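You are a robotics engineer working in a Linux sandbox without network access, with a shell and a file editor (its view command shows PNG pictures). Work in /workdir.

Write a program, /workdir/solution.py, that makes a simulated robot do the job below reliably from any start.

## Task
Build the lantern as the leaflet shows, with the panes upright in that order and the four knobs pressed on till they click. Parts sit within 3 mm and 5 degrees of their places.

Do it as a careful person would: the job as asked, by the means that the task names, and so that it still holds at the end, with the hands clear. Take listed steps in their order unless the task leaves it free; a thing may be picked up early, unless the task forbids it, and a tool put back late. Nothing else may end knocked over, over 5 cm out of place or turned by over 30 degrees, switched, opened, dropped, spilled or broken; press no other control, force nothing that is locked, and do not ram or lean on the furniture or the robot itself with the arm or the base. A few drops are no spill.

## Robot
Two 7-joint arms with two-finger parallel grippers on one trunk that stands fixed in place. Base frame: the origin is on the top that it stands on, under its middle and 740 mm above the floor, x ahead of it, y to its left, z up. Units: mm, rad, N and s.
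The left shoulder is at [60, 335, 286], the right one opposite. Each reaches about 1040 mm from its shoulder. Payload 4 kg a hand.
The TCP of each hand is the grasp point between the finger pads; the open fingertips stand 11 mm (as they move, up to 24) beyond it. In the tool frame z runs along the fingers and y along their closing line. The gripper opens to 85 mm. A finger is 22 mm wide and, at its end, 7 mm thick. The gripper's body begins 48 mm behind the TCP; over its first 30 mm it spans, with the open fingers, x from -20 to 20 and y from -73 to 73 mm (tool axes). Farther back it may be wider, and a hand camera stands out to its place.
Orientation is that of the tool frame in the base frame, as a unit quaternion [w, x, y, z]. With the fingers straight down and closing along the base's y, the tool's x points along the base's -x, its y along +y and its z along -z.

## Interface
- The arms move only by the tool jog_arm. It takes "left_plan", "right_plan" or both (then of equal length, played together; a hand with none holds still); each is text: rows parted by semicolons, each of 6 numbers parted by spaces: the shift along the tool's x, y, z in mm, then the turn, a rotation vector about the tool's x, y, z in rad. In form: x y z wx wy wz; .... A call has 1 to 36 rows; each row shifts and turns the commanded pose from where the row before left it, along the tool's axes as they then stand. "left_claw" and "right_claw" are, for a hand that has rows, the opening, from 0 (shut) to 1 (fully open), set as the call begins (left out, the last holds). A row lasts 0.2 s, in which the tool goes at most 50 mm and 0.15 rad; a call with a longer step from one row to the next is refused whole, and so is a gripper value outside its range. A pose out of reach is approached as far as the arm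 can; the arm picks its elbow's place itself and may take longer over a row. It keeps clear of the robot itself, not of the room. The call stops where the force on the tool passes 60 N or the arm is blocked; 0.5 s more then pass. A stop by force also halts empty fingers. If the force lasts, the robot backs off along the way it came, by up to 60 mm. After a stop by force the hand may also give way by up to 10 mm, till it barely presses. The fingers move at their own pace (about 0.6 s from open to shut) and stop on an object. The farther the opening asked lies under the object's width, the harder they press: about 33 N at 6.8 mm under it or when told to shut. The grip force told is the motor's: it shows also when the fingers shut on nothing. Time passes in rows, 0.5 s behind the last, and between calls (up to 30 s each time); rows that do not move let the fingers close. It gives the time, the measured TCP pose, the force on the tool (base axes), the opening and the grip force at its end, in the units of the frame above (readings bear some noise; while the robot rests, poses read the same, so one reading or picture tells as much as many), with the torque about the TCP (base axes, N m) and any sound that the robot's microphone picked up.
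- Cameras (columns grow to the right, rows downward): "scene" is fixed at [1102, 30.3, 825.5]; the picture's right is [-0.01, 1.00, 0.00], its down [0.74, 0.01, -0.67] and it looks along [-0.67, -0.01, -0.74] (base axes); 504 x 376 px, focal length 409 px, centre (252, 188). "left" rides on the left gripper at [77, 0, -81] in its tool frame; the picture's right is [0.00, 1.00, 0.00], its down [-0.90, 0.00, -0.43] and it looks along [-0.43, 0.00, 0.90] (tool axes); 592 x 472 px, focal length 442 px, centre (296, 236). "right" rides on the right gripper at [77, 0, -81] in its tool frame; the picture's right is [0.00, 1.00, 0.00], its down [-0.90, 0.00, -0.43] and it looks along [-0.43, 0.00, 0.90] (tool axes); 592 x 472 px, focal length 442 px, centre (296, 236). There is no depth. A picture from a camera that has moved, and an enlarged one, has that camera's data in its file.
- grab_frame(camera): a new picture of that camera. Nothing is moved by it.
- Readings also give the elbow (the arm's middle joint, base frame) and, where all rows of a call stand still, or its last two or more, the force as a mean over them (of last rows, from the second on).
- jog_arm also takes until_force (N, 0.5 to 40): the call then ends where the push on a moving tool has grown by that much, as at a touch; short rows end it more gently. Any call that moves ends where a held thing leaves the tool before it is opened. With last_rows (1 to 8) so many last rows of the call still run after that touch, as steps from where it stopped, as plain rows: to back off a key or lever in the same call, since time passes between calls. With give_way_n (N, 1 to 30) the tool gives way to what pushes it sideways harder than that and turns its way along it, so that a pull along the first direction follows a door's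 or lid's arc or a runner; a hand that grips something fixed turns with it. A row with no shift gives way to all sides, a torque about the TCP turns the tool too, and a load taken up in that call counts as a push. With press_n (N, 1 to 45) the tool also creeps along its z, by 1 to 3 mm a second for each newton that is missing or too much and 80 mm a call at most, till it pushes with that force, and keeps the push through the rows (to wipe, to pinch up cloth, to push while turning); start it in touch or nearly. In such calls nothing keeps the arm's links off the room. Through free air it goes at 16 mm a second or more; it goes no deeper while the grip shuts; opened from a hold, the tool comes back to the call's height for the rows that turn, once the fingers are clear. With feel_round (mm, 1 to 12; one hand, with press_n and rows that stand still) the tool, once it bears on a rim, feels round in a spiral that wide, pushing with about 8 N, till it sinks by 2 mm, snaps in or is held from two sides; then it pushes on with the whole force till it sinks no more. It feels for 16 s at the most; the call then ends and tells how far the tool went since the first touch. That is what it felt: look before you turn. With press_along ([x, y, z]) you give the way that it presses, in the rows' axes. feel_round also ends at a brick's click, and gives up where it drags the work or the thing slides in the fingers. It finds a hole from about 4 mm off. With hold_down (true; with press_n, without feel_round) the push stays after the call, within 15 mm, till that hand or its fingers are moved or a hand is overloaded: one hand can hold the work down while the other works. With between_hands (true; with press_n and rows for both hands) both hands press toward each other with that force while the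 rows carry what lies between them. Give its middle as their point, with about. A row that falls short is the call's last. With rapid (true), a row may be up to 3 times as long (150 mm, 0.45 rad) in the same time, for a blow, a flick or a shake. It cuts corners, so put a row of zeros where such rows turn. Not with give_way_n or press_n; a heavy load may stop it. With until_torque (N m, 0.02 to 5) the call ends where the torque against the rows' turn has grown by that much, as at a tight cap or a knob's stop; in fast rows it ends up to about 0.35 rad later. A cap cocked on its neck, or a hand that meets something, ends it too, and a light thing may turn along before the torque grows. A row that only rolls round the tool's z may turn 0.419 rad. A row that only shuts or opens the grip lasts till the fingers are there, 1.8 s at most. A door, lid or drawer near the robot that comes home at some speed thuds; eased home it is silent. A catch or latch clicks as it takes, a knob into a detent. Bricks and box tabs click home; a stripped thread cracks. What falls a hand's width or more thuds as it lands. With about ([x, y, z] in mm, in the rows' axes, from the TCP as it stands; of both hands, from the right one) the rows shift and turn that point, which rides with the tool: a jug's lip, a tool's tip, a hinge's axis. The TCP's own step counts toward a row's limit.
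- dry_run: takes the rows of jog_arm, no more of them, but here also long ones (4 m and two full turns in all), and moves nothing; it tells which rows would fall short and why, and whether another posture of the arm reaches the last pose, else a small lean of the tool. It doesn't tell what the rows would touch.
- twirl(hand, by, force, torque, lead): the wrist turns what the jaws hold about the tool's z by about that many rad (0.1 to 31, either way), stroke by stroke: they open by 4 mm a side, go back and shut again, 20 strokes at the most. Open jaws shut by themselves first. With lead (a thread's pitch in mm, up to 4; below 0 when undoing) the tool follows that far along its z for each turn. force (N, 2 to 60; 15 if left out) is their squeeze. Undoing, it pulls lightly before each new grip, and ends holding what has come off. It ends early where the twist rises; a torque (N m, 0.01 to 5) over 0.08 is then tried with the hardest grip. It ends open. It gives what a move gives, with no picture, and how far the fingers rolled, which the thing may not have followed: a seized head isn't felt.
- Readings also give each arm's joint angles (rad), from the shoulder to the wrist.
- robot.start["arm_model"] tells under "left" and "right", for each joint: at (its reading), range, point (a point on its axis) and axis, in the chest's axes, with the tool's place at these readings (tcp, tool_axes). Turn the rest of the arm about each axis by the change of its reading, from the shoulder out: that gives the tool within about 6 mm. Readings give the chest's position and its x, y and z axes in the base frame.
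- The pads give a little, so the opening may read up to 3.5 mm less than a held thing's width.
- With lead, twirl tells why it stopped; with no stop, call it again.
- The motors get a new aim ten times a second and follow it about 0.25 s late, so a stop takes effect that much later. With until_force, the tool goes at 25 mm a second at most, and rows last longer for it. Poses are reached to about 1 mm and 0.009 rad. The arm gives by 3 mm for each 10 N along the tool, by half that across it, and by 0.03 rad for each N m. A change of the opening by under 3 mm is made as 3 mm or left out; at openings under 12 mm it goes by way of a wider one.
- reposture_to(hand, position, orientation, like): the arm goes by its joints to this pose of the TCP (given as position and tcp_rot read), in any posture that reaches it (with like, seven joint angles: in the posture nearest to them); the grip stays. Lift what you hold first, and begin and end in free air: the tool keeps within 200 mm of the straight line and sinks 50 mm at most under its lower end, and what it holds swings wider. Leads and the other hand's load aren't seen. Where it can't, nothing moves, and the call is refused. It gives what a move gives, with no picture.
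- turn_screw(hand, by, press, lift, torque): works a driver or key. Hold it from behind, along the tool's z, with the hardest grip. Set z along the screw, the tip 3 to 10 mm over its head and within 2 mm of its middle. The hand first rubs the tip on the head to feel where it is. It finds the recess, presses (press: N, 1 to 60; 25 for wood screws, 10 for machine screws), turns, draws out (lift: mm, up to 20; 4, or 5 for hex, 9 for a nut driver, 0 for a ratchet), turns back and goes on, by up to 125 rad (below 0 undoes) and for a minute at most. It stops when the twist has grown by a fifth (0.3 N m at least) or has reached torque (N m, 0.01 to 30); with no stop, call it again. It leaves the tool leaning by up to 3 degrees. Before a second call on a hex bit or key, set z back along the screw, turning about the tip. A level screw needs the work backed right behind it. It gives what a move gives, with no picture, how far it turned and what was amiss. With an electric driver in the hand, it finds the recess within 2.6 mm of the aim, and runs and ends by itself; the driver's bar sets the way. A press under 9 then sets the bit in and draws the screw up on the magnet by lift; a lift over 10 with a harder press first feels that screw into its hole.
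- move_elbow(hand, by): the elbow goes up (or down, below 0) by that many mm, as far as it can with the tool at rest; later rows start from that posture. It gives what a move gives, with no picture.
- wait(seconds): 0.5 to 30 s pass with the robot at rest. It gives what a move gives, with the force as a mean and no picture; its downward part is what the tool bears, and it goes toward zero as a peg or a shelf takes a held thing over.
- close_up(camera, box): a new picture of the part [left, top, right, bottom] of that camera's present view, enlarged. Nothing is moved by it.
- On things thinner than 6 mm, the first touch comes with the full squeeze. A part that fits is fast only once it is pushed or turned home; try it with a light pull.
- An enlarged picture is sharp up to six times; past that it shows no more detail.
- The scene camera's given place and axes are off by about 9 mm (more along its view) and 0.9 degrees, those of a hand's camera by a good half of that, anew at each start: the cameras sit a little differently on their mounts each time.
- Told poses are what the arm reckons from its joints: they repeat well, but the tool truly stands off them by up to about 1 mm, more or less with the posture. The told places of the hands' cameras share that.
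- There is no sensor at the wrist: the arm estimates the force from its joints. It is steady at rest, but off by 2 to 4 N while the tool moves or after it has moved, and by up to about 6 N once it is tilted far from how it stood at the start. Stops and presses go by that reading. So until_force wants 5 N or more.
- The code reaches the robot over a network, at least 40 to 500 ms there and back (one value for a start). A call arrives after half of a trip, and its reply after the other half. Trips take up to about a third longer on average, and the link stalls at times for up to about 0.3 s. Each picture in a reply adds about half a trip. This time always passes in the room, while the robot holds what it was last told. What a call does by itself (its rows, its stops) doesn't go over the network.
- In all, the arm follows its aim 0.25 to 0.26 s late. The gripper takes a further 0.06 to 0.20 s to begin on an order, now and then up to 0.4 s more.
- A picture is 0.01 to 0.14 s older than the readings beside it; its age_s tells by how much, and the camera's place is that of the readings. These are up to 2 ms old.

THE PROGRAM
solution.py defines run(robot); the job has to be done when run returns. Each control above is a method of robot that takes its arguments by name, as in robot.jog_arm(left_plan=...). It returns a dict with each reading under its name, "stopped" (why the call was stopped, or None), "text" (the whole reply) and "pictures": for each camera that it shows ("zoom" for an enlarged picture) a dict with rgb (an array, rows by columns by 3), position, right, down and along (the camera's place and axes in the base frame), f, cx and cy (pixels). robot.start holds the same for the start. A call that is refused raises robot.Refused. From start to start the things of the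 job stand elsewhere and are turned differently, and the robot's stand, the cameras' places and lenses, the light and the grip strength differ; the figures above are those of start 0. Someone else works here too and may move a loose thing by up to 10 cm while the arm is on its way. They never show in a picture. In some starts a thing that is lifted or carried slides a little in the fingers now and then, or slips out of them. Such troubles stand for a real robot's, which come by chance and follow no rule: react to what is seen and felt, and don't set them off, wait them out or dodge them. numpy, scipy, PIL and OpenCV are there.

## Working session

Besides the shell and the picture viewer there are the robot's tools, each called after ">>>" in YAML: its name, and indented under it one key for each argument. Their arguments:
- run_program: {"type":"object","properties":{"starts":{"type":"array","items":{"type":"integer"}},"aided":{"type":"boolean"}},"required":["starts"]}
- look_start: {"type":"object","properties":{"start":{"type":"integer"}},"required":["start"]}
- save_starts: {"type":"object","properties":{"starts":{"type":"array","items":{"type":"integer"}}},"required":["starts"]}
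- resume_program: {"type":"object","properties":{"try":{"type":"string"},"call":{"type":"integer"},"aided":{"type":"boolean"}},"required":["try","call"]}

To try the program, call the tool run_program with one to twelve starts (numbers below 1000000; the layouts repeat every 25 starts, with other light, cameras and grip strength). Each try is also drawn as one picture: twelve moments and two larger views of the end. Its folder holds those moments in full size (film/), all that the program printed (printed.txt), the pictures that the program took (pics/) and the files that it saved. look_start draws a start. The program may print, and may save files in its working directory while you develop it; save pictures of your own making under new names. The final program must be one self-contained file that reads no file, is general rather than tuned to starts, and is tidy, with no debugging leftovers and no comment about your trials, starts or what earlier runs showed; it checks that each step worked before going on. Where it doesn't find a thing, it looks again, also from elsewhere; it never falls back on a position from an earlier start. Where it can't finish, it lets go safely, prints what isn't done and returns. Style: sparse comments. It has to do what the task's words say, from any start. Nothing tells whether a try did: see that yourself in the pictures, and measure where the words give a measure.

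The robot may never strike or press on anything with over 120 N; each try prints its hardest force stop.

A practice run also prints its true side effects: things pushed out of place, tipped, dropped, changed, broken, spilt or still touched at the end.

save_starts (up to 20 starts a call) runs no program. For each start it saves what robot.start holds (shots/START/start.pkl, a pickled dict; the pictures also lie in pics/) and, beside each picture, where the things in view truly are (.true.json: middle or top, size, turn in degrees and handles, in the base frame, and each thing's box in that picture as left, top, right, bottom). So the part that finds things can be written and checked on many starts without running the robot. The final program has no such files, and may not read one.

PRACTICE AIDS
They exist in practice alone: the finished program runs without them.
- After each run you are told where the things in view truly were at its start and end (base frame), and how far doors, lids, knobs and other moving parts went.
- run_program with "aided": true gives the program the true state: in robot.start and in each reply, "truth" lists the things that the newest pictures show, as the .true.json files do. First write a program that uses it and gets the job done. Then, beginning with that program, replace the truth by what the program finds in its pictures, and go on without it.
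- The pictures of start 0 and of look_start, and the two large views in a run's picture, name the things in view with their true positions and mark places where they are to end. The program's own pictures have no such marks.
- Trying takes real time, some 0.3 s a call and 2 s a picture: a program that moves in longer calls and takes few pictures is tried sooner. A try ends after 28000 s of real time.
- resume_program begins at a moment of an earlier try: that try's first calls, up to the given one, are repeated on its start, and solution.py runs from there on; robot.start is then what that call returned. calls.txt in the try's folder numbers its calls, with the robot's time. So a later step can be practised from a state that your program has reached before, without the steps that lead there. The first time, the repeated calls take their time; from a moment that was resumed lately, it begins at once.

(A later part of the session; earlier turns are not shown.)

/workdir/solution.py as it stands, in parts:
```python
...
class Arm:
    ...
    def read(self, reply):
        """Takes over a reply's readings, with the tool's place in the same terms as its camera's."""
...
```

```bash
cd /workdir; cat src/c_vision.py
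```

```text
# ---------------------------------------------------------------- seeing

# Hue (degrees) and saturation: no, full, full and no membership; then the least brightness.
COLOURS = {
    'brown': ((-5, 10, 28, 33), (0.06, 0.14, 1, 2), 0.0),
    'wood': ((22, 27, 42, 50), (0.24, 0.34, 1, 2), 0.1),
    'glare': ((40, 46, 66, 74), (0.09, 0.14, 0.34, 0.42), 0.74),
    'gold': ((33, 39, 62, 80), (0.3, 0.45, 1, 2), 0.12),
    'paper': ((-190, -180, 180, 190), (-1, 0, 0.13, 0.22), 0.6),
    'white': ((-190, -180, 180, 190), (-1, 0, 0.13, 0.22), 0.72),
    'mat': ((140, 155, 190, 200), (0.12, 0.2, 1, 2), 0.12),
    'pink': ((295, 310, 348, 358), (0.06, 0.14, 1, 2), 0.2),
    'yellow': ((40, 45, 62, 70), (0.3, 0.45, 1, 2), 0.25),
    'green': ((85, 100, 138, 150), (0.15, 0.25, 1, 2), 0.18),
    'blue': ((192, 200, 225, 240), (0.2, 0.35, 1, 2), 0.25),
}
MAT = np.array([0.63, 1.0, 0.97])  # the mat's colour, by which each camera's cast is measured
BLENDS = {'tan': ('wood', 'glare'), 'stained': [shape.colour for shape in PANES]}


class Camera:
    def __init__(self, robot, name):
        self.robot, self.name = robot, name
        self.mount = Pose()  # where it truly sits, relative to its told place
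        self.casts = []
        self.sight = View(robot.start['pictures'][name], self)

    def balanced(self, rgb):
        """The picture, from 0 to 1, less the camera's colour cast, which fades in the highlights."""
        rgb = np.float32(rgb) / 255
        coarse = cv2.resize(rgb, (100, 80), interpolation=cv2.INTER_AREA)
        h, s, v = cv2.split(cv2.cvtColor(coarse, cv2.COLOR_RGB2HSV))
        mat = coarse[(abs(h - 170) < 45) & (s > 0.1) & (v > 0.25)]
        if len(mat) > 1000:
            self.casts.append(np.median(mat / mat[:, 1:2], axis=0) / MAT)
        cast = np.median(self.casts or [1], axis=0)
        return np.float32(rgb / cast ** np.interp(rgb.min(2, keepdims=True), (0.75, 1), (0.75, 0))).clip(0, 1)

    def shoot(self, points=None, border=12.0):
        """A picture, enlarged to the points and a border (mm) round them if any are given."""
        sight = self.sight
        if points is not None:
            pixels = sight.project(points)
            pad = border * sight.f / norm(points.mean(0) - sight.pose.p)
            low, high = (pixels.min(0) - pad).clip(0, sight.size), (pixels.max(0) + pad).clip(0, sight.size)
            zoom = min(5.0, *(sight.size / np.maximum(high - low, 1)))
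            if zoom > 1.15:
                half = sight.size / zoom / 2
                middle = np.clip((low + high) / 2, half, sight.size - half)
                reply = self.robot.close_up(camera=self.name, box=[int(v) for v in np.r_[middle - half, middle + half]])
                return View(reply['pictures']['zoom'], self)
        return View(self.robot.grab_frame(camera=self.name)['pictures'][self.name], self)


class View:
    def __init__(self, picture, camera):
        self.rgb, self.camera, self.f = camera.balanced(picture['rgb']), camera, picture['f']
        u, _, vt = np.linalg.svd(np.c_[picture['right'], picture['down'], picture['along']])
        self.told = Pose(picture['position'], u @ vt)
        self.middle = np.array([picture['cx'], picture['cy']]) - 0.5
        self.size = np.array(self.rgb.shape[1::-1])
        self.blockers, self.table, self.maps = [], None, {}

    pose = property(lambda self: self.told @ self.camera.mount)

    def without(self, solids, table=None):
        """The view less the solids and, with the table's outline, less what lies beyond that."""
        view = copy.copy(self)
        view.blockers, view.table, view.maps = self.blockers + solids, table, {}
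        return view

    def project(self, points):
        q = self.pose.local(points)
        return self.middle + self.f * q[..., :2] / np.maximum(q[..., 2:], 1.0)

    def rays(self, pixels):
        return np.c_[(pixels - self.middle) / self.f, np.ones(len(pixels))] @ self.pose.R.T

    def ground(self, pixels):
        rays = self.rays(pixels)
        return self.pose.p - rays * self.pose.p[2] / np.minimum(rays[:, 2:], -0.05)

    def shows(self, points, border=2):
        pixels = self.project(points)
        return ((pixels > border) & (pixels < self.size - 1 - border)).all(-1)

    def layer(self, name):
        """The picture in Lab or HSV, its unblocked part, its lines (as doubled angles) or the membership of a colour."""
        if name in self.maps:
            return self.maps[name]
        if name == 'lab':
            out = cv2.cvtColor(self.rgb, cv2.COLOR_RGB2Lab) * np.float32([1, 1.3, 1.3])
        elif name == 'light':
            out = self.layer('lab')[..., 0]
        elif name == 'hsv':
            out = cv2.cvtColor(cv2.GaussianBlur(self.rgb, (0, 0), 0.8), cv2.COLOR_RGB2HSV)
        elif name == 'open':
            rows, columns = np.mgrid[2:self.size[1]:4, 2:self.size[0]:4]
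            pixels = np.c_[columns.ravel(), rows.ravel()]
            free = ~hidden(self.pose.p + 3000 * self.rays(pixels), self.pose.p, self.blockers)
            if self.table is not None:
                free &= inset(self.ground(pixels), self.table) > 0
            free = ndimage.minimum_filter(free.reshape(rows.shape), 3)
            out = cv2.resize(free.astype(np.float32), tuple(map(int, self.size)), interpolation=cv2.INTER_NEAREST)
        elif name == 'lines':
            lab = cv2.GaussianBlur(self.layer('lab'), (0, 0), 0.7)
            slope = ((np.gradient(lab, axis=0) - 1j * np.gradient(lab, axis=1)) ** 2).sum(2)
            out = ndimage.gaussian_filter(slope / (abs(slope) + 25) * self.layer('open'), 1.8)
        elif name == 'board':
            out = self.layer('open') - self.layer('mat')
        elif name in BLENDS:
            out = np.max([self.layer(colour) for colour in BLENDS[name]], axis=0)
        else:
            hues, saturations, dark = COLOURS[name]
            h, s, v = cv2.split(self.layer('hsv'))
            h = (h - np.mean(hues) + 180) % 360 - 180 + np.mean(hues)
            out = (np.interp(h, hues, (0, 1, 1, 0)) * np.interp(s, saturations, (0, 1, 1, 0))
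                   * np.interp(v, (dark - 0.08, dark + 0.08), (0, 1))).astype(np.float32) * self.layer('open')
        self.maps[name] = out
        return out

    def sample(self, points, *names):
        pixels = np.rint(self.project(points)).astype(int)
        shown = ((pixels >= 0) & (pixels < self.size)).all(-1)
        pixels[~shown] = 0
        return [self.layer(name)[pixels[..., 1], pixels[..., 0]] * shown for name in names]

    def probe(self, edges, reach):
        """Looks across each edge for steps in colour: their offsets (mm), their strengths and the way across."""
        pose = self.pose
        points = edges[:, :3]
        across = unit(np.cross(edges[:, 3:], points - pose.p))
        pixels = self.project(points)
        along = unit(self.project(points + 0.1 * edges[:, 3:]) - pixels)
        normal = along[:, ::-1] * (1, -1)
        scale = ((self.project(points + 0.1 * across) - pixels) * normal).sum(1) / 0.1
        span = np.ceil(min(reach * np.median(abs(scale)), 70)) + 4
        steps = np.arange(-span, span + 0.1, 0.5)
        strip = 0
        for side in (-1, 0, 1):
            grid = ((pixels + side * along)[:, None] + steps[:, None] * normal[:, None]).astype(np.float32)
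            strip = strip + cv2.remap(self.layer('lab'), grid, None, cv2.INTER_LINEAR, borderMode=cv2.BORDER_REPLICATE)
        slope = norm(ndimage.gaussian_filter1d(strip / 3, 1.8, axis=1, order=1), axis=2) * 2
        before, here, after = slope[:, :-2], slope[:, 1:-1], slope[:, 2:]
        peaks = here * ((here >= before) & (here > after))
        best = np.argsort(-peaks, axis=1)[:, :5]
        fine = steps[1:-1] + 0.25 * (after - before) / np.maximum(2 * here - before - after, 1e-6)
        height = np.take_along_axis(peaks, best, 1)
        nearby = np.take_along_axis(ndimage.maximum_filter1d(here, 21, axis=1), best, 1)
        strength = height ** 2 / (height ** 2 + 1.5 ** 2) * height / (nearby + 1e-6)
        offsets = np.take_along_axis(fine, best, 1).clip(-span, span) / scale[:, None]
        return offsets, strength, across, 1 / abs(scale)


def visible(things, view, others=()):
    eye = view.pose.p
    edges = np.vstack([moved(t.shape.outline(t.pose.local(eye)), t.pose) for t in things])
    edges = edges[view.shows(edges[:, :3]) & (norm(np.cross(edges[:, 3:], unit(edges[:, :3] - eye)), axis=1) > 0.1)]
    return edges[~hidden(edges[:, :3], eye, solids_of(things) + list(others) + view.blockers)]


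def agree(slopes, offsets, strengths, pixel, reach, tries):
    """The small move (in units of doubt) that lays most model edges on picture edges, and the share that it lays there."""
    def support(moves, width):
        miss = (offsets - (moves @ slopes.T)[..., None]) / np.hypot(width, 0.7 * pixel)[:, None]
        return strengths * np.exp(-0.5 * miss.astype(np.float32) ** 2)

    def merit(moves, width):
        return support(moves, width).max(2).mean(1) - 0.004 * (moves ** 2).sum(1)

    count = slopes.shape[1]
    moves = np.vstack([np.zeros(count), rng.normal(0, 0.8, (tries, count))])
    moves = moves[np.r_[0, np.argsort(-merit(moves, reach / 7))[:min(tries, 8)]]]
    for width in np.geomspace(max(reach / 4, 0.25), 0.15, 8):
        weights = support(moves, width)
        wanted = offsets[np.arange(len(offsets)), weights.argmax(2)]
        weights = weights.max(2) / (width ** 2 + 0.5 * pixel ** 2) / 8
        normal = np.einsum('mn,ni,nj->mij', weights, slopes, slopes) + np.eye(count)
        moves = np.linalg.solve(normal, ((weights * wanted) @ slopes)[..., None])[..., 0]
    best = moves[merit(moves, 0.2).argmax()]
    return best, float(support(best[None], 0.3).max(2).mean())


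def fit(things, views, twists, reach, others=(), pivot=None):
    """Moves the things as one until their edges lie on those in the views. Gives the share of edges that match."""
    share = 0.0
    for part, tries in ((1, 300), (0.4, 0)):
        centre = things[0].centre if pivot is None else pivot
        rows = []
        for view in views:
            edges = visible(things, view, others)
            if len(edges):
                edges = edges[np.linspace(0, len(edges) - 1, min(len(edges), 1200 // len(views))).astype(int)]
                offsets, strengths, across, pixel = view.probe(edges, reach * part)
                rows.append((np.c_[across, np.cross(edges[:, :3] - centre, across)] @ twists.T, offsets, strengths, pixel))
        if sum(len(row[0]) for row in rows) < 12:
            return 0.0
        move, share = agree(*map(np.concatenate, zip(*rows)), reach * part, tries)
        displace(things, Pose(centre).twisted(move @ twists) @ Pose(-centre))
    return share


def level(shift, yaw, lift=0.3):
    return freedom([X * shift, Y * shift, Z * lift], [Z * yaw * DEG])


def loose(shift, angle):
    return freedom(np.eye(3) * shift, np.eye(3) * angle * DEG)


def coverage(points, colour, views):
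    """How much of each set of points has the colour, over the views that show it."""
    hits = seen = 0
    for view in views:
        member, shown = view.sample(points, colour, 'open')
        hits, seen = hits + member.sum(-1), seen + shown.sum(-1)
    return hits / np.maximum(seen, 0.7 * points.shape[-2] * min(len(views), 2))


def table_outline(views):
    """The sides of the hull round the large patches of mat in the views."""
    points = []
    for view in views:
        labels = ndimage.label(ndimage.binary_opening(ndimage.binary_closing(view.layer('mat') > 0.5), iterations=2))[0]
        sizes = np.bincount(labels[labels > 0], minlength=1)
        points.append(view.ground(np.argwhere(sizes[labels] > 0.15 * sizes.max())[:, ::-1]))
    return ConvexHull(np.vstack(points)[:, :2]).equations


def inset(points, outline):
    return -(points[:, :2] @ outline[:, :2].T + outline[:, 2]).max(1)


def likeness(shape, poses, views, count=120):
    """How well the colours and lines of the views speak for the shape in each of the poses."""
    marks = sum(weight * coverage(poses @ points[:count], colour, views) for (colour, weight), points in shape.cues.items())
    edges = shape.edges[::len(shape.edges) // count + 1]
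    points, ahead = poses @ edges[:, :3], poses @ (edges[:, :3] + edges[:, 3:])
    for view in views:
        way = unit(view.project(ahead) - view.project(points)) @ (1, -1j)
        marks += (view.sample(points, 'lines')[0] * way ** 2).real.mean(-1) * 1.5 / len(views)
    return marks


def propose(shape, views, rests, allowed, keep, tumble=0.0):
    """Poses in which the shape, resting in one of the given ways, fills a patch of its colour; the likeliest first."""
    def spun(turns, angles):
        return Rotation.from_rotvec(angles).as_matrix() @ turns

    core, n = shape.inside.mean(0), 40000
    places, turns = [np.zeros((0, 3))], [np.zeros((0, 3, 3))]
    for view in views:
        pixels = np.argwhere(view.layer(shape.colour) > 0.5)[:, ::-1]
        if len(pixels):
            rays = view.rays(rng.choice(pixels, n))
            which = rng.integers(len(rests), size=n)
            R = spun(np.array([r.R for r in rests])[which], np.outer(rng.uniform(-np.pi, np.pi, n), Z))
            arms = np.einsum('nij,nj->ni', R, rng.choice(shape.inside, n))
            drop = np.array([r.p[2] for r in rests])[which] + arms[:, 2] - view.pose.p[2]
            p = view.pose.p + rays * (drop / np.minimum(rays[:, 2], -0.05))[:, None] - arms
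            good = np.flatnonzero(allowed(p + R @ core))[:12000 // len(views)]
            places.append(p[good])
            turns.append(R[good])
    places, turns = np.concatenate(places), np.concatenate(turns)
    if not len(places):
        return []
    order = np.argsort(-likeness(shape, Pose(places, turns), views, 50))
    cells = np.floor(np.c_[(places + turns @ core)[:, :2] / max(0.4 * shape.radius, 25), turns[:, :2, 0], turns[:, 2, 2] + 0.5])
    best = order[np.sort(np.unique(cells[order], axis=0, return_index=True)[1])[:20 + 12 * keep]]
    places, turns = places[best], turns[best]
    for size in np.geomspace(0.3, 0.015, 14):
        noise = rng.normal(0, size, (len(places), 16, 6)) * np.linspace(0, 1, 16)[:, None]
        noise = noise.reshape(-1, 6) * (1, 1, tumble / 8, tumble, tumble, 1.5 + tumble)
        p, R = places.repeat(16, 0), turns.repeat(16, 0)
        Rs = spun(R, noise[:, 3:])
        ps = p + (R - Rs) @ core + noise[:, :3] * shape.radius * 0.6
        marks = likeness(shape, Pose(ps, Rs), views).reshape(-1, 16)
        best = 16 * np.arange(len(places)) + marks.argmax(1)
        places, turns = ps[best], Rs[best]
    found = []
    for k in np.argsort(-marks.max(1)):
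        pose = Pose(places[k], turns[k])
        if marks[k].max() > 0.1 and all(norm(pose @ core - other.pose @ core) > 17 for other in found):
            found.append(Thing(shape, pose))
    return found[:keep]


def filled(thing, views, others=()):
    """The share of the thing's unhidden body that has its colour."""
    hits = seen = 0
    for view in views:
        points = thing.pose @ thing.shape.inside
        member, shown = view.sample(points[~hidden(points, view.pose.p, others)], thing.shape.colour, 'open')
        hits, seen = hits + member.sum(), seen + shown.sum()
    return hits / max(seen, 20)


def grooved(post, views, others):
    """How well dark stripes on the post's faces, and their lack, agree with where its grooves should be."""
    strips = np.array([[(8.1, y, z) for z in range(8, 96, 4)] for y in (0, -4.8, 4.8)])
    total = 0.0
    for view, (quarter, sign) in itertools.product(views, zip(QUARTERS, (1, 1, -1, -1))):
        face = post.pose @ quarter
        light, shown = view.sample(face @ strips, 'light', 'open')
        clear = shown.all(0) & ~hidden(face @ strips[0], view.pose.p, others)
        if between(face.x, view.pose.p - post.centre) < 81 * DEG and clear.sum() > 6:
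            darker = np.median(1 - light[0, clear] / (light[1:, clear].min(0) + 1))
            total += sign * np.clip(darker - 0.13, -0.08, 0.08)
    return total


def upright_motif(pane, views, others):
    """How well the motif agrees with which end of the pane is taken for its top, from -1 to 1."""
    spots = np.array([(side * x, 0, z) for x, z in MARKS[pane.shape] for side in (-1, 1)])
    total = 0.0
    for view in views:
        face = spots + Y * 1.5 * np.sign(pane.pose.local(view.pose.p)[1])
        pairs = pane.pose @ np.array([face, UPENDED @ face])
        light, shown = view.sample(pairs, 'light', 'open')
        clear = shown.all(0) & ~hidden(pairs.reshape(-1, 3), view.pose.p, others).reshape(2, -1).any(0)
        total += np.mean(np.clip((light[0] - light[1]) / 10, -1, 1) * clear) / len(views)
    return total


def locate(things, view, others=()):
    """Fits copies of the things to a view whose camera may sit well off its told place. Gives them and the match."""
    best = (things, 0.0)
    for scatter in (0, 5, 5, 8, 8, 8, 12, 12, 12, 12, 16, 16):
        trial = copies(things, Pose(rng.normal(0, scatter, 3)))
        fit(trial, [view], level(6, 2, 7), 14, others)
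        fit(trial, [view], loose(2, 0.5), 4, others)
        best = max(best, (trial, fit(trial, [view], loose(1, 0.5), 2, others)), key=lambda result: result[1])
        if best[1] > 0.65:
            break
    return best


def calibrate(camera, things, views, others=()):
    """Finds the camera's mount from views of things that stood still. Gives the mismatch (mm) of each view."""
    first = things[0].pose
    seen = []
    for view in views:
        trial, share = locate(things, view, others)
        if share > 0.45:
            edges = visible(trial, view, others)[:, :3]
            seen.append((view, trial[0].pose.local(edges), view.project(edges)))
    if len(seen) < 4:
        return None

    def misses(x):
        camera.mount = Pose().twisted(x[:6])
        pose = first.twisted(np.r_[x[6:8], -first.p[2], 0, 0, x[8]])
        return pose, [(v.project(pose @ p) - pixels).ravel() * norm(v.pose.p - pose.p) / v.f / len(p) ** 0.5
                      for v, p, pixels in seen]

    doubt = np.r_[[5] * 3, [0.01] * 3, 50, 50, 1]
    x = least_squares(lambda x: np.concatenate(misses(x)[1] + [0.1 * x / doubt]), np.zeros(9), x_scale=doubt).x
    pose, left = misses(x)
    displace(things, pose @ first.inv())
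    return np.array([norm(miss) for miss in left])


def align(view, things, shift, angle, others=()):
    """Corrects the place of the view's camera so that it sees the things where they are known to be."""
    eye, trial = view.pose, copies(things)
    reach = 2.5 * angle * DEG * norm(eye.p - things[0].centre)
    share = fit(trial, [view], freedom(turns=eye.R.T * angle * DEG), reach, others, eye.p)
    if shift:
        share = fit(trial, [view], loose(shift, shift / 20), 2 * shift, others)
    if share > 0.3:
        view.camera.mount = view.told.inv() @ things[0].pose @ trial[0].pose.inv() @ eye
    return share > 0.3
```

```bash
cd /workdir; rm -rf src_bak12; cp -r src src_bak12; cat build.py; cat dev_run.py | head -90; python3 build.py dev; wc -l solution.py; python3 -c "import ast;ast.parse(open('solution.py').read())"; df -h /workdir | tail -1
```

```text
import sys,glob,base64,zlib
src=''.join(open(f).read() for f in sorted(glob.glob('src/*.py')))
args=sys.argv[1:]
if args[:1]==['dev']:
    state=args[1:]; args=['dev_log.py','dev_run.py']
    src+='\n\nimport base64, zlib\nRESUME = '+('zlib.decompress(base64.b64decode(%r))'%base64.b64encode(zlib.compress(open(state[0],'rb').read())) if state else 'None')+'\n'
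for f in args: src+='\n\n'+open(f).read()
open('solution.py','w').write(src)
compile(src,'solution.py','exec')
def _off(part, t):
    d = t.inv() @ part.pose
    return d.p, rotvec(d.R) / DEG
hook(Builder, 'plan', lambda r, b, p: r and note('plan', p.shape.name, r.arm.name, 'tilt', round(between(r.grasp.hand.z, -Z) / DEG), r.grasp.exact, r.grasp.hand.p, r.opening, r.arm.chain.polar(r.pose @ r.grasp.hand), 'cost', round(r.cost), [round(c) for c, _ in b.staging], 'cpu', round(time.process_time())))
hook(Builder, 'take', lambda r, b, p: note('took', desc(p), 'width', b.arm.width, b.arm.reply[b.arm.name + '_finger_force']))
hook(Builder, 'gauge', lambda r, b, v: note('  gauge', len(v), round(r, 2), (b.arm.grip @ b.grasp.hand) @ (Z * 12) - Z * 12, rotvec((b.arm.grip @ b.grasp.hand).R) / DEG))
_line_up = Builder.line_up
def line_up(b, p, t, d, tol):
    note('  off', *_off(p, t), 'drift', b.arm.drifts[-1], len(b.arm.drifts)); return _line_up(b, p, t, d, tol)
Builder.line_up = line_up
hook(Builder, 'watch', lambda r, b, p, g: g and note('  watch', len(r), desc(g[0]), [round(fit(copies(g), [v], level(.01, .01, .01), 1, b.others(*g)), 2) for v in r]))
hook(Builder, 'lower', lambda r, b, p, t, d: note('  lower', r is None, *(_off(p, t) if r is None else [np.array([0, 0, r - d])])))
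hook(globals(), 'likeliest_hole', lambda r, m, s: m and note('  hole', r, 'last miss', m[-1], 'sight', s))
hook(Builder, 'press', lambda r, b, *a: note('PRESSED', b.all_clicked()))
hook(Builder, 'put', lambda r, b, p: note('PUT', bool(r), desc(p), *_off(p, min(b.seats(p.shape), key=lambda s: apart(s, p.pose)))))
hook(Arm, 'jog', lambda r, a, p, w=None, **k: 'press_n' in k and note('  pressed', k['press_n'], a.tool.p, a.reply[a.name + '_wrist_force'], a.width))
hook(Arm, 'travel', lambda r, a, g, *x, **k: r and apart(a.tool, g) > 4 and note('  arrived off', a.tool.p - g.p, twist_between(a.tool, g)))
def _save(r, b, *a):
    S = dict(things=[(t.shape.name, t.pose.p, t.pose.R) for t in b.things], built=[b.things.index(t) for t in b.built], boards=[b.things.index(t) for t in b.boards], arm=b.arms.index(b.arm),
             arms=[(a.camera.mount.p, a.camera.mount.R, a.calibrated, a.offsets, a.aim.p, a.aim.R, {k: v for k, v in a.reply.items() if k != 'pictures'}) for a in b.arms], scene=(b.scene.mount.p, b.scene.mount.R), picture=b.picture.rgb,
             start=b.arm.robot.start, calls=_state['calls'])
    pickle.dump(S, open('state%04d.pkl' % _state['calls'], 'wb')); note('STATE', len(b.built))
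hook(Builder, 'mount', _save); hook(Bench, 'survey', _save)
_run = run
def run(robot):
    robot = Spy(robot)
    if RESUME:
        S = pickle.loads(RESUME); robot.start = S['start']; _state['calls'] = S['calls']
        def survey(b):
            names = {s.name: s for s in STEPS + PANES + [FRAME, KNOB] + [BASE, LEAFLET, STAND, POST_BOARD, PANE_BOARD]}
            b.things = [Thing(names[n], Pose(p, R)) for n, p, R in S['things']]
            b.built, b.boards, b.arm, b.unknown = [b.things[k] for k in S['built']], [b.things[k] for k in S['boards']], b.arms[S['arm']], 0
            b.easel = [t for t in b.things if t.shape in (LEAFLET, STAND)]
            if len(b.easel) < 2: b.easel.append(Thing(STAND, b.easel[0].pose @ LEAFLET_REST.inv())); b.things.append(b.easel[1])
            for a, (p, R, c, o, ap, aR, reply) in zip(b.arms, S['arms']):
                a.reply = reply
                a.camera.mount, a.calibrated, a.offsets, a.aim = Pose(p, R), c, o, Pose(ap, aR); a.read(reply); a.clicks = 0
            b.arm.clicks = max(0, sum(t.shape is KNOB for t in b.built) - 1)
            b.scene.mount = Pose(*S['scene']); b.picture = b.scene.sight.without([]); b.picture.rgb = b.scene.balanced(S['picture']) if S['picture'].dtype == np.uint8 else S['picture']
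        Builder.survey, Builder.unfold = survey, lambda b: None
    try: _run(robot)
    except Exception:
        import traceback; note(traceback.format_exc()); print(traceback.format_exc()[-700:])
    note('END cpu', time.process_time())
DROPS = {}
_travel = Arm.travel
def travel(a, goal, solids, *x, **k):
    share = a.load and DROPS.get(a.load.shape.name, []) and DROPS[a.load.shape.name].pop(0)
    if not share: return _travel(a, goal, solids, *x, **k)
    def jog(poses, width=None):
        n = max(1, int(share * len(poses))); Arm.jog(a, poses[:n]); note('TROUBLE TESTDROP', desc(a.load))
        Arm.jog(a, poses[n - 1:n] * 2 + poses[n:n + 2], a.width + 12); raise a.loss()
    a.jog = jog
    try: return _travel(a, goal, solids, *x, **k)
    finally: del a.jog
Arm.travel = travel
def _follows(ok, a, path, solids):
    q = a.joints
    for pose in path * bool(ok): q = a.chain.solve(q, pose)
    a.foreseen = q
hook(Arm, 'follows', _follows)
def _elbow(r, a, g, *x, **k):
    if r:
        d = norm(a.chain.forward(a.foreseen)[1][3] - a.chain.forward(a.joints)[1][3])
        if d > 30: note('  elbow off', round(d), a.foreseen, a.joints)
hook(Arm, 'travel', _elbow)
_persist = Builder.persist
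def persist(b, step, tries):
    def logged():
        try: return step()
        except Trouble: raise
        except Exception:
            import traceback; note('TROUBLE EXC', traceback.format_exc()[-900:].replace(chr(10), ' | ')); raise
    return _persist(b, logged, tries)
Builder.persist = persist
hook(Arm, 'reconcile', lambda r, a, v: len(a.offsets) % 10 or note('  lens', a.name, a.tool.local(v.told.p) - LENS.p, a.bias, a.tool.p - a.told - a.bias))
hook(Bench, 'is_real', lambda r, b, f, sh, g: f.shape in (KNOB, TEALIGHT) and note('  real', bool(r), desc(f), round(sh, 2), [sum(len(visible([f], v, o)) for v in b.views) for o in (b.others(g), [])]))
2245 solution.py
/dev/vda        252G   15G   67G  18% /
```

>>> run_program:
  starts: [194,195,196,197,198,199,200,201,202,203,204,205]
  aided: false

```text
start 194: the program ran to its end; ended at 1174 s after 692 calls; force stops 0; side effects: none; picture: runs/038_start194/film.png
truly, at the start (base frame, mm): lantern base middle [533.0, -196.0, 10.0], turned -34.0 degrees; battery tealight middle [428.0, -215.0, 24.0], turned 7.0 degrees; lantern post middle [222.0, -135.0, 69.0], turned 0.0 degrees; lantern post middle [274.0, -135.0, 69.0], turned 0.0 degrees; lantern post middle [326.0, -135.0, 69.0], turned 0.0 degrees; lantern post middle [378.0, -135.0, 69.0], turned 0.0 degrees; blossom pane middle [751.0, -171.0, 59.0], turned 1.0 degrees; sun pane middle [753.0, -287.0, 59.0], turned 1.0 degrees; leaf pane middle [750.0, -114.0, 59.0], turned 1.0 degrees; snowflake pane middle [752.0, -229.0, 59.0], turned 1.0 degrees; lantern frame middle [895.0, -180.0, 14.0], turned -128.0 degrees; lantern knob middle [255.0, -264.0, 27.0], turned 121.0 degrees; lantern knob middle [291.0, -316.0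, 27.0], turned 20.0 degrees; lantern knob middle [210.0, -178.0, 27.0], turned -132.0 degrees; lantern leaflet middle [546.0, 50.0, 133.0], turned -1.0 degrees; lantern post board middle [300.0, -210.0, 8.0], turned 0.0 degrees
truly, at the end (base frame, mm): lantern base middle [534.0, -196.0, 10.0], turned -35.0 degrees; battery tealight middle [533.0, -196.0, 33.0], turned -72.0 degrees; lantern post middle [592.0, -185.0, 73.0], turned 145.0 degrees; lantern post middle [523.0, -137.0, 73.0], turned -125.0 degrees; lantern post middle [476.0, -206.0, 73.0], turned -35.0 degrees; lantern post middle [544.0, -254.0, 73.0], turned 55.0 degrees; blossom pane middle [499.0, -172.0, 70.0], turned 55.0 degrees; sun pane middle [510.0, -230.0, 70.0], turned -35.0 degrees; leaf pane middle [569.0, -219.0, 70.0], turned 55.0 degrees; lantern frame middle [534.0, -196.0, 125.0], turned -125.0 degrees; lantern knob middle [544.0, -254.0, 141.0], turned 107.0 degrees; lantern knob middle [475.0, -206.0, 141.0], turned 30.0 degrees; lantern knob middle [592.0, -185.0, 141.0], turned -151.0 degrees; lantern knob middle [523.0, -137.0, 141.0], turned -157.0 degrees
The lantern is built.

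start 195: the program ran to its end; ended at 1090 s after 630 calls; force stops 0; side effects: none; picture: runs/038_start195/film.png
truly, at the start (base frame, mm): lantern base middle [472.0, -206.0, 10.0], turned -4.0 degrees; battery tealight middle [380.0, -205.0, 24.0], turned 136.0 degrees; lantern post middle [177.0, -128.0, 69.0], turned -3.0 degrees; lantern post middle [229.0, -131.0, 69.0], turned -3.0 degrees; lantern post middle [281.0, -134.0, 69.0], turned -3.0 degrees; lantern post middle [333.0, -137.0, 69.0], turned -3.0 degrees; blossom pane middle [683.0, -164.0, 59.0], turned -5.0 degrees; sun pane middle [673.0, -280.0, 59.0], turned -5.0 degrees; leaf pane middle [689.0, -106.0, 59.0], turned -5.0 degrees; snowflake pane middle [678.0, -222.0, 59.0], turned -5.0 degrees; lantern frame middle [801.0, -190.0, 14.0], turned 9.0 degrees; lantern knob middle [96.0, -216.0, 11.0], turned -39.0 degrees; lantern knob middle [270.0, -261.0, 27.0], turned -155.0 degrees; lantern knob middle [253.0, -213.0, 27.0], turned 169.0 degrees; lantern leaflet middle [477.0, 50.0, 133.0], turned 0.0 degrees; lantern post board middle [251.0, -207.0, 8.0], turned -3.0 degrees
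truly, at the end (base frame, mm): lantern base middle [473.0, -206.0, 10.0], turned -4.0 degrees; battery tealight middle [473.0, -206.0, 33.0], turned 162.0 degrees; lantern post middle [518.0, -167.0, 73.0], turned 176.0 degrees; lantern post middle [434.0, -162.0, 73.0], turned -94.0 degrees; lantern post middle [513.0, -251.0, 73.0], turned 86.0 degrees; lantern post middle [429.0, -245.0, 73.0], turned -4.0 degrees; blossom pane middle [471.0, -248.0, 70.0], turned -4.0 degrees; sun pane middle [515.0, -209.0, 70.0], turned 86.0 degrees; leaf pane middle [476.0, -164.0, 70.0], turned -4.0 degrees; snowflake pane middle [431.0, -203.0, 70.0], turned 86.0 degrees; lantern frame middle [474.0, -207.0, 125.0], turned -4.0 degrees; lantern knob middle [518.0, -167.0, 141.0], turned 152.0 degrees; lantern knob middle [513.0, -251.0, 141.0], turned -111.0 degrees; lantern knob middle [434.0, -162.0, 141.0], turned -149.0 degrees; lantern knob middle [429.0, -245.0, 141.0], turned 159.0 degrees
The lantern is built.

start 196: the program ran to its end; ended at 916 s after 557 calls; force stops 0; side effects: none; picture: runs/038_start196/film.png
truly, at the start (base frame, mm): lantern base middle [407.0, 101.0, 10.0], turned 39.0 degrees; battery tealight middle [317.0, -101.0, 34.0], turned -109.0 degrees; lantern post middle [146.0, -115.0, 69.0], turned 45.0 degrees; lantern post middle [183.0, -79.0, 69.0], turned 45.0 degrees; lantern post middle [220.0, -42.0, 69.0], turned 45.0 degrees; lantern post middle [257.0, -5.0, 69.0], turned 45.0 degrees; blossom pane middle [542.0, 208.0, 59.0], turned 37.0 degrees; sun pane middle [612.0, 115.0, 59.0], turned 37.0 degrees; leaf pane middle [508.0, 254.0, 59.0], turned 37.0 degrees; snowflake pane middle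 [577.0, 161.0, 59.0], turned 37.0 degrees; lantern frame middle [754.0, 238.0, 14.0], turned 112.0 degrees; lantern knob middle [260.0, -127.0, 27.0], turned 26.0 degrees; lantern knob middle [278.0, -275.0, 11.0], turned 164.0 degrees; lantern knob middle [278.0, -183.0, 27.0], turned 3.0 degrees; lantern knob middle [325.0, -250.0, 11.0], turned -165.0 degrees; lantern leaflet middle [221.0, 215.0, 133.0], turned 40.0 degrees
truly, at the end (base frame, mm): lantern base middle [407.0, 101.0, 10.0], turned 39.0 degrees; lantern post middle [413.0, 161.0, 73.0], turned -141.0 degrees; lantern post middle [348.0, 107.0, 73.0], turned -51.0 degrees; lantern post middle [466.0, 95.0, 73.0], turned 129.0 degrees; lantern post middle [401.0, 42.0, 73.0], turned 39.0 degrees; blossom pane middle [434.0, 68.0, 70.0], turned 39.0 degrees; sun pane middle [440.0, 128.0, 70.0], turned 129.0 degrees; leaf pane middle [380.0, 134.0, 70.0], turned 39.0 degrees; snowflake pane middle [374.0, 74.0, 70.0], turned 130.0 degrees; lantern frame middle [407.0, 101.0, 125.0], turned 40.0 degrees; lantern knob middle [401.0, 42.0, 141.0], turned 26.0 degrees; lantern knob middle [413.0, 161.0, 141.0], turned -155.0 degrees; lantern knob middle [466.0, 95.0, 141.0], turned 24.0 degrees; lantern knob middle [348.0, 107.0, 141.0], turned -95.0 degrees
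The lantern is built.

start 197: the program ran to its end; ended at 947 s after 601 calls; force stops 0; side effects: none; picture: runs/038_start197/film.png
truly, at the start (base frame, mm): lantern base middle [534.0, -175.0, 10.0], turned -12.0 degrees; battery tealight middle [395.0, -179.0, 18.0], turned 92.0 degrees; lantern post middle [175.0, -117.0, 69.0], turned -1.0 degrees; lantern post middle [227.0, -118.0, 69.0], turned -1.0 degrees; lantern post middle [279.0, -119.0, 69.0], turned -1.0 degrees; lantern post middle [331.0, -119.0, 69.0], turned -1.0 degrees; blossom pane middle [706.0, -174.0, 59.0], turned -1.0 degrees; sun pane middle [705.0, -290.0, 59.0], turned -1.0 degrees; leaf pane middle [707.0, -116.0, 59.0], turned -1.0 degrees; snowflake pane middle [706.0, -232.0, 59.0], turned -1.0 degrees; lantern frame middle [841.0, -151.0, 14.0], turned 1.0 degrees; lantern knob middle [148.0, -162.0, 27.0], turned -149.0 degrees; lantern knob middle [198.0, -193.0, 27.0], turned 170.0 degrees; lantern knob middle [236.0, -349.0, 11.0], turned -60.0 degrees; lantern knob middle [59.0, -239.0, 9.0], turned -102.0 degrees; lantern leaflet middle [500.0, 50.0, 133.0], turned 0.0 degrees
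truly, at the end (base frame, mm): lantern base middle [534.0, -175.0, 10.0], turned -12.0 degrees; lantern post middle [584.0, -143.0, 73.0], turned 168.0 degrees; lantern post middle [502.0, -125.0, 73.0], turned -101.0 degrees; lantern post middle [566.0, -225.0, 73.0], turned 77.0 degrees; lantern post middle [484.0, -207.0, 73.0], turned -12.0 degrees; blossom pane middle [525.0, -216.0, 70.0], turned -12.0 degrees; sun pane middle [575.0, -183.0, 70.0], turned 78.0 degrees; leaf pane middle [543.0, -134.0, 70.0], turned -12.0 degrees; snowflake pane middle [493.0, -166.0, 70.0], turned 78.0 degrees; lantern frame middle [534.0, -175.0, 125.0], turned -12.0 degrees; lantern knob middle [584.0, -143.0, 141.0], turned 169.0 degrees; lantern knob middle [484.0, -207.0, 141.0], turned 142.0 degrees; lantern knob middle [502.0, -125.0, 141.0], turned -22.0 degrees; lantern knob middle [566.0, -225.0, 141.0], turned 7.0 degrees
The lantern is built.

start 198: the program ran to its end; ended at 1085 s after 610 calls; force stops 0; side effects: none; picture: runs/038_start198/film.png
truly, at the start (base frame, mm): lantern base middle [420.0, -32.0, 10.0], turned 43.0 degrees; battery tealight middle [317.0, -154.0, 34.0], turned -103.0 degrees; lantern post middle [142.0, -171.0, 69.0], turned 44.0 degrees; lantern post middle [179.0, -134.0, 69.0], turned 44.0 degrees; lantern post middle [216.0, -98.0, 69.0], turned 44.0 degrees; lantern post middle [253.0, -62.0, 69.0], turned 44.0 degrees; blossom pane middle [539.0, 137.0, 59.0], turned 38.0 degrees; sun pane middle [611.0, 46.0, 59.0], turned 38.0 degrees; leaf pane middle [503.0, 182.0, 59.0], turned 38.0 degrees; snowflake pane middle [575.0, 91.0, 59.0], turned 38.0 degrees; lantern frame middle [732.0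, 169.0, 14.0], turned -108.0 degrees; lantern knob middle [152.0, -337.0, 9.0], turned -41.0 degrees; lantern knob middle [284.0, -280.0, 27.0], turned -1.0 degrees; lantern knob middle [344.0, -301.0, 11.0], turned 14.0 degrees; lantern leaflet middle [249.0, 162.0, 133.0], turned 45.0 degrees; lantern pane board middle [615.0, 162.0, 13.0], turned 38.0 degrees
truly, at the end (base frame, mm): lantern base middle [421.0, -32.0, 10.0], turned 43.0 degrees; lantern post middle [424.0, 28.0, 73.0], turned -137.0 degrees; lantern post middle [480.0, -34.0, 73.0], turned 132.0 degrees; lantern post middle [362.0, -29.0, 73.0], turned -47.0 degrees; lantern post middle [419.0, -91.0, 73.0], turned 42.0 degrees; blossom pane middle [392.0, 0.0, 70.0], turned 43.0 degrees; sun pane middle [390.0, -60.0, 70.0], turned -47.0 degrees; leaf pane middle [449.0, -62.0, 70.0], turned 42.0 degrees; snowflake pane middle [452.0, -3.0, 70.0], turned -48.0 degrees; lantern frame middle [422.0, -32.0, 125.0], turned 133.0 degrees; lantern knob middle [362.0, -29.0, 141.0], turned 114.0 degrees; lantern knob middle [480.0, -34.0, 141.0], turned 2.0 degrees; lantern knob middle [419.0, -91.0, 141.0], turned 37.0 degrees; lantern knob middle [424.0, 28.0, 141.0], turned 66.0 degrees
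The lantern is built.

start 199: the program ran to its end; ended at 1129 s after 574 calls; force stops 0; side effects: none; picture: runs/038_start199/film.png
truly, at the start (base frame, mm): lantern base middle [485.0, -166.0, 10.0], turned 7.0 degrees; battery tealight middle [343.0, -306.0, 34.0], turned 13.0 degrees; lantern post middle [172.0, -135.0, 69.0], turned 0.0 degrees; lantern post middle [224.0, -135.0, 69.0], turned 0.0 degrees; lantern post middle [276.0, -135.0, 69.0], turned 0.0 degrees; lantern post middle [328.0, -135.0, 69.0], turned 0.0 degrees; blossom pane middle [701.0, -185.0, 59.0], turned 8.0 degrees; sun pane middle [717.0, -300.0, 59.0], turned 8.0 degrees; leaf pane middle [692.0, -128.0, 59.0], turned 8.0 degrees; snowflake pane middle [709.0, -242.0, 59.0], turned 8.0 degrees; lantern frame middle [866.0, -177.0, 14.0], turned -73.0 degrees; lantern knob middle [81.0, -204.0, 11.0], turned -31.0 degrees; lantern knob middle [163.0, -266.0, 27.0], turned -22.0 degrees; lantern knob middle [257.0, -341.0, 11.0], turned -158.0 degrees; lantern knob middle [178.0, -388.0, 9.0], turned -26.0 degrees; lantern leaflet middle [500.0, 50.0, 133.0], turned 0.0 degrees
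truly, at the end (base frame, mm): lantern base middle [485.0, -167.0, 10.0], turned 7.0 degrees; lantern post middle [522.0, -119.0, 73.0], turned -173.0 degrees; lantern post middle [439.0, -130.0, 73.0], turned -83.0 degrees; lantern post middle [532.0, -203.0, 73.0], turned 97.0 degrees; lantern post middle [449.0, -213.0, 73.0], turned 7.0 degrees; blossom pane middle [491.0, -208.0, 70.0], turned 7.0 degrees; sun pane middle [527.0, -161.0, 70.0], turned 97.0 degrees; leaf pane middle [480.0, -124.0, 70.0], turned 7.0 degrees; snowflake pane middle [443.0, -172.0, 70.0], turned 97.0 degrees; lantern frame middle [486.0, -166.0, 125.0], turned -83.0 degrees; lantern knob middle [449.0, -213.0, 141.0], turned -109.0 degrees; lantern knob middle [522.0, -119.0, 141.0], turned -85.0 degrees; lantern knob middle [439.0, -130.0, 141.0], turned 172.0 degrees; lantern knob middle [532.0, -203.0, 141.0], turned 30.0 degrees
The lantern is built.

start 200: the program ran to its end; ended at 1075 s after 561 calls; force stops 0; side effects: none; picture: runs/038_start200/film.png
truly, at the start (base frame, mm): lantern base middle [420.0, 23.0, 10.0], turned 78.0 degrees; battery tealight middle [311.0, -202.0, 34.0], turned 131.0 degrees; lantern post middle [146.0, -186.0, 69.0], turned 45.0 degrees; lantern post middle [183.0, -149.0, 69.0], turned 45.0 degrees; lantern post middle [220.0, -112.0, 69.0], turned 45.0 degrees; lantern post middle [257.0, -76.0, 69.0], turned 45.0 degrees; blossom pane middle [537.0, 165.0, 59.0], turned 37.0 degrees; sun pane middle [607.0, 72.0, 59.0], turned 37.0 degrees; leaf pane middle [502.0, 211.0, 59.0], turned 37.0 degrees; snowflake pane middle [572.0, 119.0, 59.0], turned 37.0 degrees; lantern frame middle [730.0,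 216.0, 14.0], turned 124.0 degrees; lantern knob middle [321.0, -307.0, 11.0], turned -20.0 degrees; lantern knob middle [237.0, -189.0, 27.0], turned -164.0 degrees; lantern knob middle [280.0, -349.0, 9.0], turned 47.0 degrees; lantern knob middle [108.0, -176.0, 27.0], turned 155.0 degrees; lantern pane board middle [614.0, 188.0, 13.0], turned 37.0 degrees
truly, at the end (base frame, mm): lantern base middle [420.0, 24.0, 10.0], turned 78.0 degrees; lantern post middle [388.0, 75.0, 73.0], turned -102.0 degrees; lantern post middle [471.0, 57.0, 73.0], turned 167.0 degrees; lantern post middle [370.0, -8.0, 73.0], turned -12.0 degrees; lantern post middle [453.0, -25.0, 73.0], turned 78.0 degrees; blossom pane middle [379.0, 34.0, 70.0], turned 78.0 degrees; sun pane middle [412.0, -16.0, 70.0], turned -12.0 degrees; leaf pane middle [462.0, 16.0, 70.0], turned 78.0 degrees; snowflake pane middle [430.0, 66.0, 70.0], turned -12.0 degrees; lantern frame middle [421.0, 25.0, 125.0], turned 78.0 degrees; lantern knob middle [453.0, -25.0, 141.0], turned 59.0 degrees; lantern knob middle [471.0, 57.0, 141.0], turned -167.0 degrees; lantern knob middle [388.0, 75.0, 141.0], turned 156.0 degrees; lantern knob middle [370.0, -8.0, 141.0], turned 127.0 degrees
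The lantern is built.

start 201: the program ran to its end; ended at 1055 s after 617 calls; force stops 0; side effects: none; picture: runs/038_start201/film.png
truly, at the start (base frame, mm): lantern base middle [458.0, -179.0, 10.0], turned 12.0 degrees; battery tealight middle [313.0, -233.0, 34.0], turned 106.0 degrees; lantern post middle [172.0, -135.0, 69.0], turned 0.0 degrees; lantern post middle [224.0, -135.0, 69.0], turned 0.0 degrees; lantern post middle [276.0, -135.0, 69.0], turned 0.0 degrees; lantern post middle [328.0, -135.0, 69.0], turned 0.0 degrees; blossom pane middle [701.0, -181.0, 59.0], turned -5.0 degrees; sun pane middle [691.0, -297.0, 59.0], turned -5.0 degrees; leaf pane middle [707.0, -124.0, 59.0], turned -5.0 degrees; snowflake pane middle [696.0, -239.0, 59.0], turned -5.0 degrees; lantern frame middle [851.0, -214.0, 14.0], turned 81.0 degrees; lantern knob middle [213.0, -354.0, 11.0], turned -135.0 degrees; lantern knob middle [141.0, -252.0, 27.0], turned -143.0 degrees; lantern knob middle [259.0, -266.0, 27.0], turned -160.0 degrees; lantern leaflet middle [467.0, 53.0, 133.0], turned -3.0 degrees; lantern post board middle [250.0, -210.0, 8.0], turned 0.0 degrees
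truly, at the end (base frame, mm): lantern base middle [458.0, -179.0, 10.0], turned 12.0 degrees; lantern post middle [491.0, -129.0, 73.0], turned -168.0 degrees; lantern post middle [409.0, -147.0, 73.0], turned -78.0 degrees; lantern post middle [508.0, -212.0, 73.0], turned 102.0 degrees; lantern post middle [426.0, -229.0, 73.0], turned 12.0 degrees; blossom pane middle [466.0, -220.0, 70.0], turned 12.0 degrees; sun pane middle [499.0, -171.0, 70.0], turned 101.0 degrees; leaf pane middle [450.0, -138.0, 70.0], turned 12.0 degrees; snowflake pane middle [417.0, -188.0, 70.0], turned 102.0 degrees; lantern frame middle [459.0, -180.0, 125.0], turned 102.0 degrees; lantern knob middle [409.0, -147.0, 141.0], turned -106.0 degrees; lantern knob middle [425.0, -229.0, 141.0], turned -63.0 degrees; lantern knob middle [508.0, -212.0, 141.0], turned 149.0 degrees; lantern knob middle [491.0, -129.0, 141.0], turned -152.0 degrees
The lantern is built.

start 202: the program ran to its end; ended at 1082 s after 672 calls; force stops 0; side effects: none; picture: runs/038_start202/film.png
truly, at the start (base frame, mm): lantern base middle [485.0, -158.0, 10.0], turned 27.0 degrees; battery tealight middle [343.0, -237.0, 34.0], turned -92.0 degrees; lantern post middle [172.0, -135.0, 69.0], turned 0.0 degrees; lantern post middle [224.0, -135.0, 69.0], turned 0.0 degrees; lantern post middle [276.0, -135.0, 69.0], turned 0.0 degrees; lantern post middle [328.0, -135.0, 69.0], turned 0.0 degrees; blossom pane middle [666.0, -180.0, 59.0], turned 3.0 degrees; sun pane middle [672.0, -296.0, 59.0], turned 3.0 degrees; leaf pane middle [664.0, -122.0, 59.0], turned 3.0 degrees; snowflake pane middle [669.0, -238.0, 59.0], turned 3.0 degrees; lantern frame middle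 [854.0, -296.0, 13.0], turned 74.0 degrees; lantern knob middle [136.0, -340.0, 9.0], turned 130.0 degrees; lantern knob middle [180.0, -199.0, 27.0], turned -159.0 degrees; lantern knob middle [224.0, -358.0, 11.0], turned 165.0 degrees; lantern leaflet middle [533.0, 41.0, 133.0], turned 0.0 degrees; lantern post board middle [250.0, -210.0, 8.0], turned 0.0 degrees
truly, at the end (base frame, mm): lantern base middle [485.0, -158.0, 10.0], turned 27.0 degrees; lantern post middle [503.0, -102.0, 73.0], turned -152.0 degrees; lantern post middle [542.0, -176.0, 73.0], turned 117.0 degrees; lantern post middle [428.0, -140.0, 73.0], turned -63.0 degrees; lantern post middle [467.0, -215.0, 73.0], turned 27.0 degrees; blossom pane middle [504.0, -196.0, 70.0], turned 27.0 degrees; sun pane middle [522.0, -139.0, 70.0], turned -62.0 degrees; leaf pane middle [466.0, -121.0, 70.0], turned 28.0 degrees; snowflake pane middle [448.0, -178.0, 70.0], turned -63.0 degrees; lantern frame middle [485.0, -158.0, 125.0], turned 117.0 degrees; lantern knob middle [542.0, -176.0, 141.0], turned -91.0 degrees; lantern knob middle [428.0, -140.0, 141.0], turned -149.0 degrees; lantern knob middle [467.0, -215.0, 141.0], turned 174.0 degrees; lantern knob middle [503.0, -102.0, 141.0], turned -138.0 degrees
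The lantern is built.

start 203: the program ran to its end; ended at 1054 s after 577 calls; force stops 0; side effects: none; picture: runs/038_start203/film.png
truly, at the start (base frame, mm): lantern base middle [391.0, 67.0, 10.0], turned 25.0 degrees; battery tealight middle [313.0, -43.0, 34.0], turned -25.0 degrees; lantern post middle [146.0, -115.0, 69.0], turned 45.0 degrees; lantern post middle [183.0, -79.0, 69.0], turned 45.0 degrees; lantern post middle [220.0, -42.0, 69.0], turned 45.0 degrees; lantern post middle [257.0, -5.0, 69.0], turned 45.0 degrees; blossom pane middle [562.0, 213.0, 59.0], turned 54.0 degrees; sun pane middle [656.0, 144.0, 59.0], turned 54.0 degrees; leaf pane middle [516.0, 247.0, 59.0], turned 54.0 degrees; snowflake pane middle [609.0, 179.0, 59.0], turned 54.0 degrees; lantern frame middle [741.0, 243.0, 14.0], turned 35.0 degrees; lantern knob middle [221.0, -210.0, 27.0], turned -47.0 degrees; lantern knob middle [253.0, -102.0, 27.0], turned 28.0 degrees; lantern knob middle [105.0, -215.0, 9.0], turned -60.0 degrees; lantern knob middle [346.0, -190.0, 27.0], turned -56.0 degrees; lantern leaflet middle [299.0, 303.0, 133.0], turned 48.0 degrees
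truly, at the end (base frame, mm): lantern base middle [392.0, 66.0, 10.0], turned 24.0 degrees; lantern post middle [413.0, 122.0, 73.0], turned -156.0 degrees; lantern post middle [336.0, 88.0, 73.0], turned -66.0 degrees; lantern post middle [448.0, 45.0, 73.0], turned 114.0 degrees; lantern post middle [371.0, 10.0, 73.0], turned 24.0 degrees; blossom pane middle [409.0, 28.0, 70.0], turned 24.0 degrees; sun pane middle [430.0, 84.0, 70.0], turned 114.0 degrees; leaf pane middle [375.0, 104.0, 70.0], turned 24.0 degrees; snowflake pane middle [353.0, 49.0, 70.0], turned 114.0 degrees; lantern frame middle [392.0, 66.0, 125.0], turned -66.0 degrees; lantern knob middle [336.0, 88.0, 141.0], turned -33.0 degrees; lantern knob middle [413.0, 122.0, 141.0], turned 33.0 degrees; lantern knob middle [371.0, 10.0, 141.0], turned 46.0 degrees; lantern knob middle [448.0, 45.0, 141.0], turned -38.0 degrees; lantern leaflet middle [299.0, 303.0, 133.0], turned 48.0 degrees
The lantern is built.

start 204: the program ran to its end; ended at 906 s after 541 calls; force stops 0; side effects: none; picture: runs/038_start204/film.png
truly, at the start (base frame, mm): lantern base middle [460.0, -156.0, 10.0], turned -7.0 degrees; battery tealight middle [328.0, -223.0, 34.0], turned -142.0 degrees; lantern post middle [172.0, -135.0, 69.0], turned 0.0 degrees; lantern post middle [224.0, -135.0, 69.0], turned 0.0 degrees; lantern post middle [276.0, -135.0, 69.0], turned 0.0 degrees; lantern post middle [328.0, -135.0, 69.0], turned 0.0 degrees; blossom pane middle [689.0, -186.0, 59.0], turned 10.0 degrees; sun pane middle [708.0, -301.0, 59.0], turned 10.0 degrees; leaf pane middle [680.0, -129.0, 59.0], turned 10.0 degrees; snowflake pane middle [699.0, -244.0, 59.0],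 turned 10.0 degrees; lantern frame middle [905.0, -196.0, 12.0], turned -32.0 degrees; lantern knob middle [173.0, -174.0, 27.0], turned 123.0 degrees; lantern knob middle [226.0, -182.0, 27.0], turned -38.0 degrees; lantern knob middle [265.0, -342.0, 11.0], turned 48.0 degrees; lantern knob middle [224.0, -308.0, 27.0], turned 20.0 degrees; lantern leaflet middle [500.0, 50.0, 133.0], turned 0.0 degrees
truly, at the end (base frame, mm): lantern base middle [460.0, -155.0, 10.0], turned -6.0 degrees; lantern post middle [507.0, -118.0, 73.0], turned 173.0 degrees; lantern post middle [423.0, -109.0, 73.0], turned -97.0 degrees; lantern post middle [497.0, -202.0, 73.0], turned 84.0 degrees; lantern post middle [414.0, -192.0, 73.0], turned -6.0 degrees; blossom pane middle [455.0, -197.0, 70.0], turned -7.0 degrees; sun pane middle [502.0, -160.0, 70.0], turned 83.0 degrees; leaf pane middle [465.0, -113.0, 70.0], turned -7.0 degrees; snowflake pane middle [418.0, -150.0, 70.0], turned 83.0 degrees; lantern frame middle [460.0, -155.0, 125.0], turned 84.0 degrees; lantern knob middle [423.0, -109.0, 141.0], turned 103.0 degrees; lantern knob middle [507.0, -118.0, 141.0], turned -54.0 degrees; lantern knob middle [414.0, -192.0, 141.0], turned -8.0 degrees; lantern knob middle [497.0, -202.0, 141.0], turned 15.0 degrees
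The lantern is built.

start 205: the program ran to its end; ended at 968 s after 588 calls; force stops 0; side effects: none; picture: runs/038_start205/film.png
truly, at the start (base frame, mm): lantern base middle [444.0, 59.0, 10.0], turned 16.0 degrees; battery tealight middle [346.0, -123.0, 34.0], turned -55.0 degrees; lantern post middle [146.0, -107.0, 69.0], turned 50.0 degrees; lantern post middle [180.0, -67.0, 69.0], turned 50.0 degrees; lantern post middle [214.0, -28.0, 69.0], turned 50.0 degrees; lantern post middle [247.0, 12.0, 69.0], turned 50.0 degrees; blossom pane middle [524.0, 190.0, 59.0], turned 46.0 degrees; sun pane middle [608.0, 110.0, 59.0], turned 46.0 degrees; leaf pane middle [482.0, 230.0, 59.0], turned 46.0 degrees; snowflake pane middle [566.0, 150.0, 59.0], turned 46.0 degrees; lantern frame middle [708.0, 264.0, 14.0], turned 153.0 degrees; lantern knob middle [271.0, -305.0, 11.0], turned -109.0 degrees; lantern knob middle [206.0, -198.0, 27.0], turned 134.0 degrees; lantern knob middle [207.0, -106.0, 27.0], turned -73.0 degrees; lantern knob middle [286.0, -205.0, 27.0], turned 158.0 degrees; lantern pane board middle [596.0, 225.0, 13.0], turned 46.0 degrees
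truly, at the end (base frame, mm): lantern base middle [444.0, 60.0, 10.0], turned 16.0 degrees; lantern post middle [473.0, 112.0, 73.0], turned -164.0 degrees; lantern post middle [392.0, 89.0, 73.0], turned -74.0 degrees; lantern post middle [496.0, 31.0, 73.0], turned 106.0 degrees; lantern post middle [415.0, 8.0, 73.0], turned 16.0 degrees; blossom pane middle [456.0, 20.0, 70.0], turned 16.0 degrees; sun pane middle [485.0, 72.0, 70.0], turned 106.0 degrees; leaf pane middle [433.0, 101.0, 70.0], turned 16.0 degrees; snowflake pane middle [404.0, 49.0, 70.0], turned 106.0 degrees; lantern frame middle [444.0, 60.0, 125.0], turned 106.0 degrees; lantern knob middle [392.0, 89.0, 141.0], turned -62.0 degrees; lantern knob middle [496.0, 31.0, 141.0], turned 114.0 degrees; lantern knob middle [473.0, 112.0, 141.0], turned -86.0 degrees; lantern knob middle [415.0, 8.0, 141.0], turned 175.0 degrees
The lantern is built.
```

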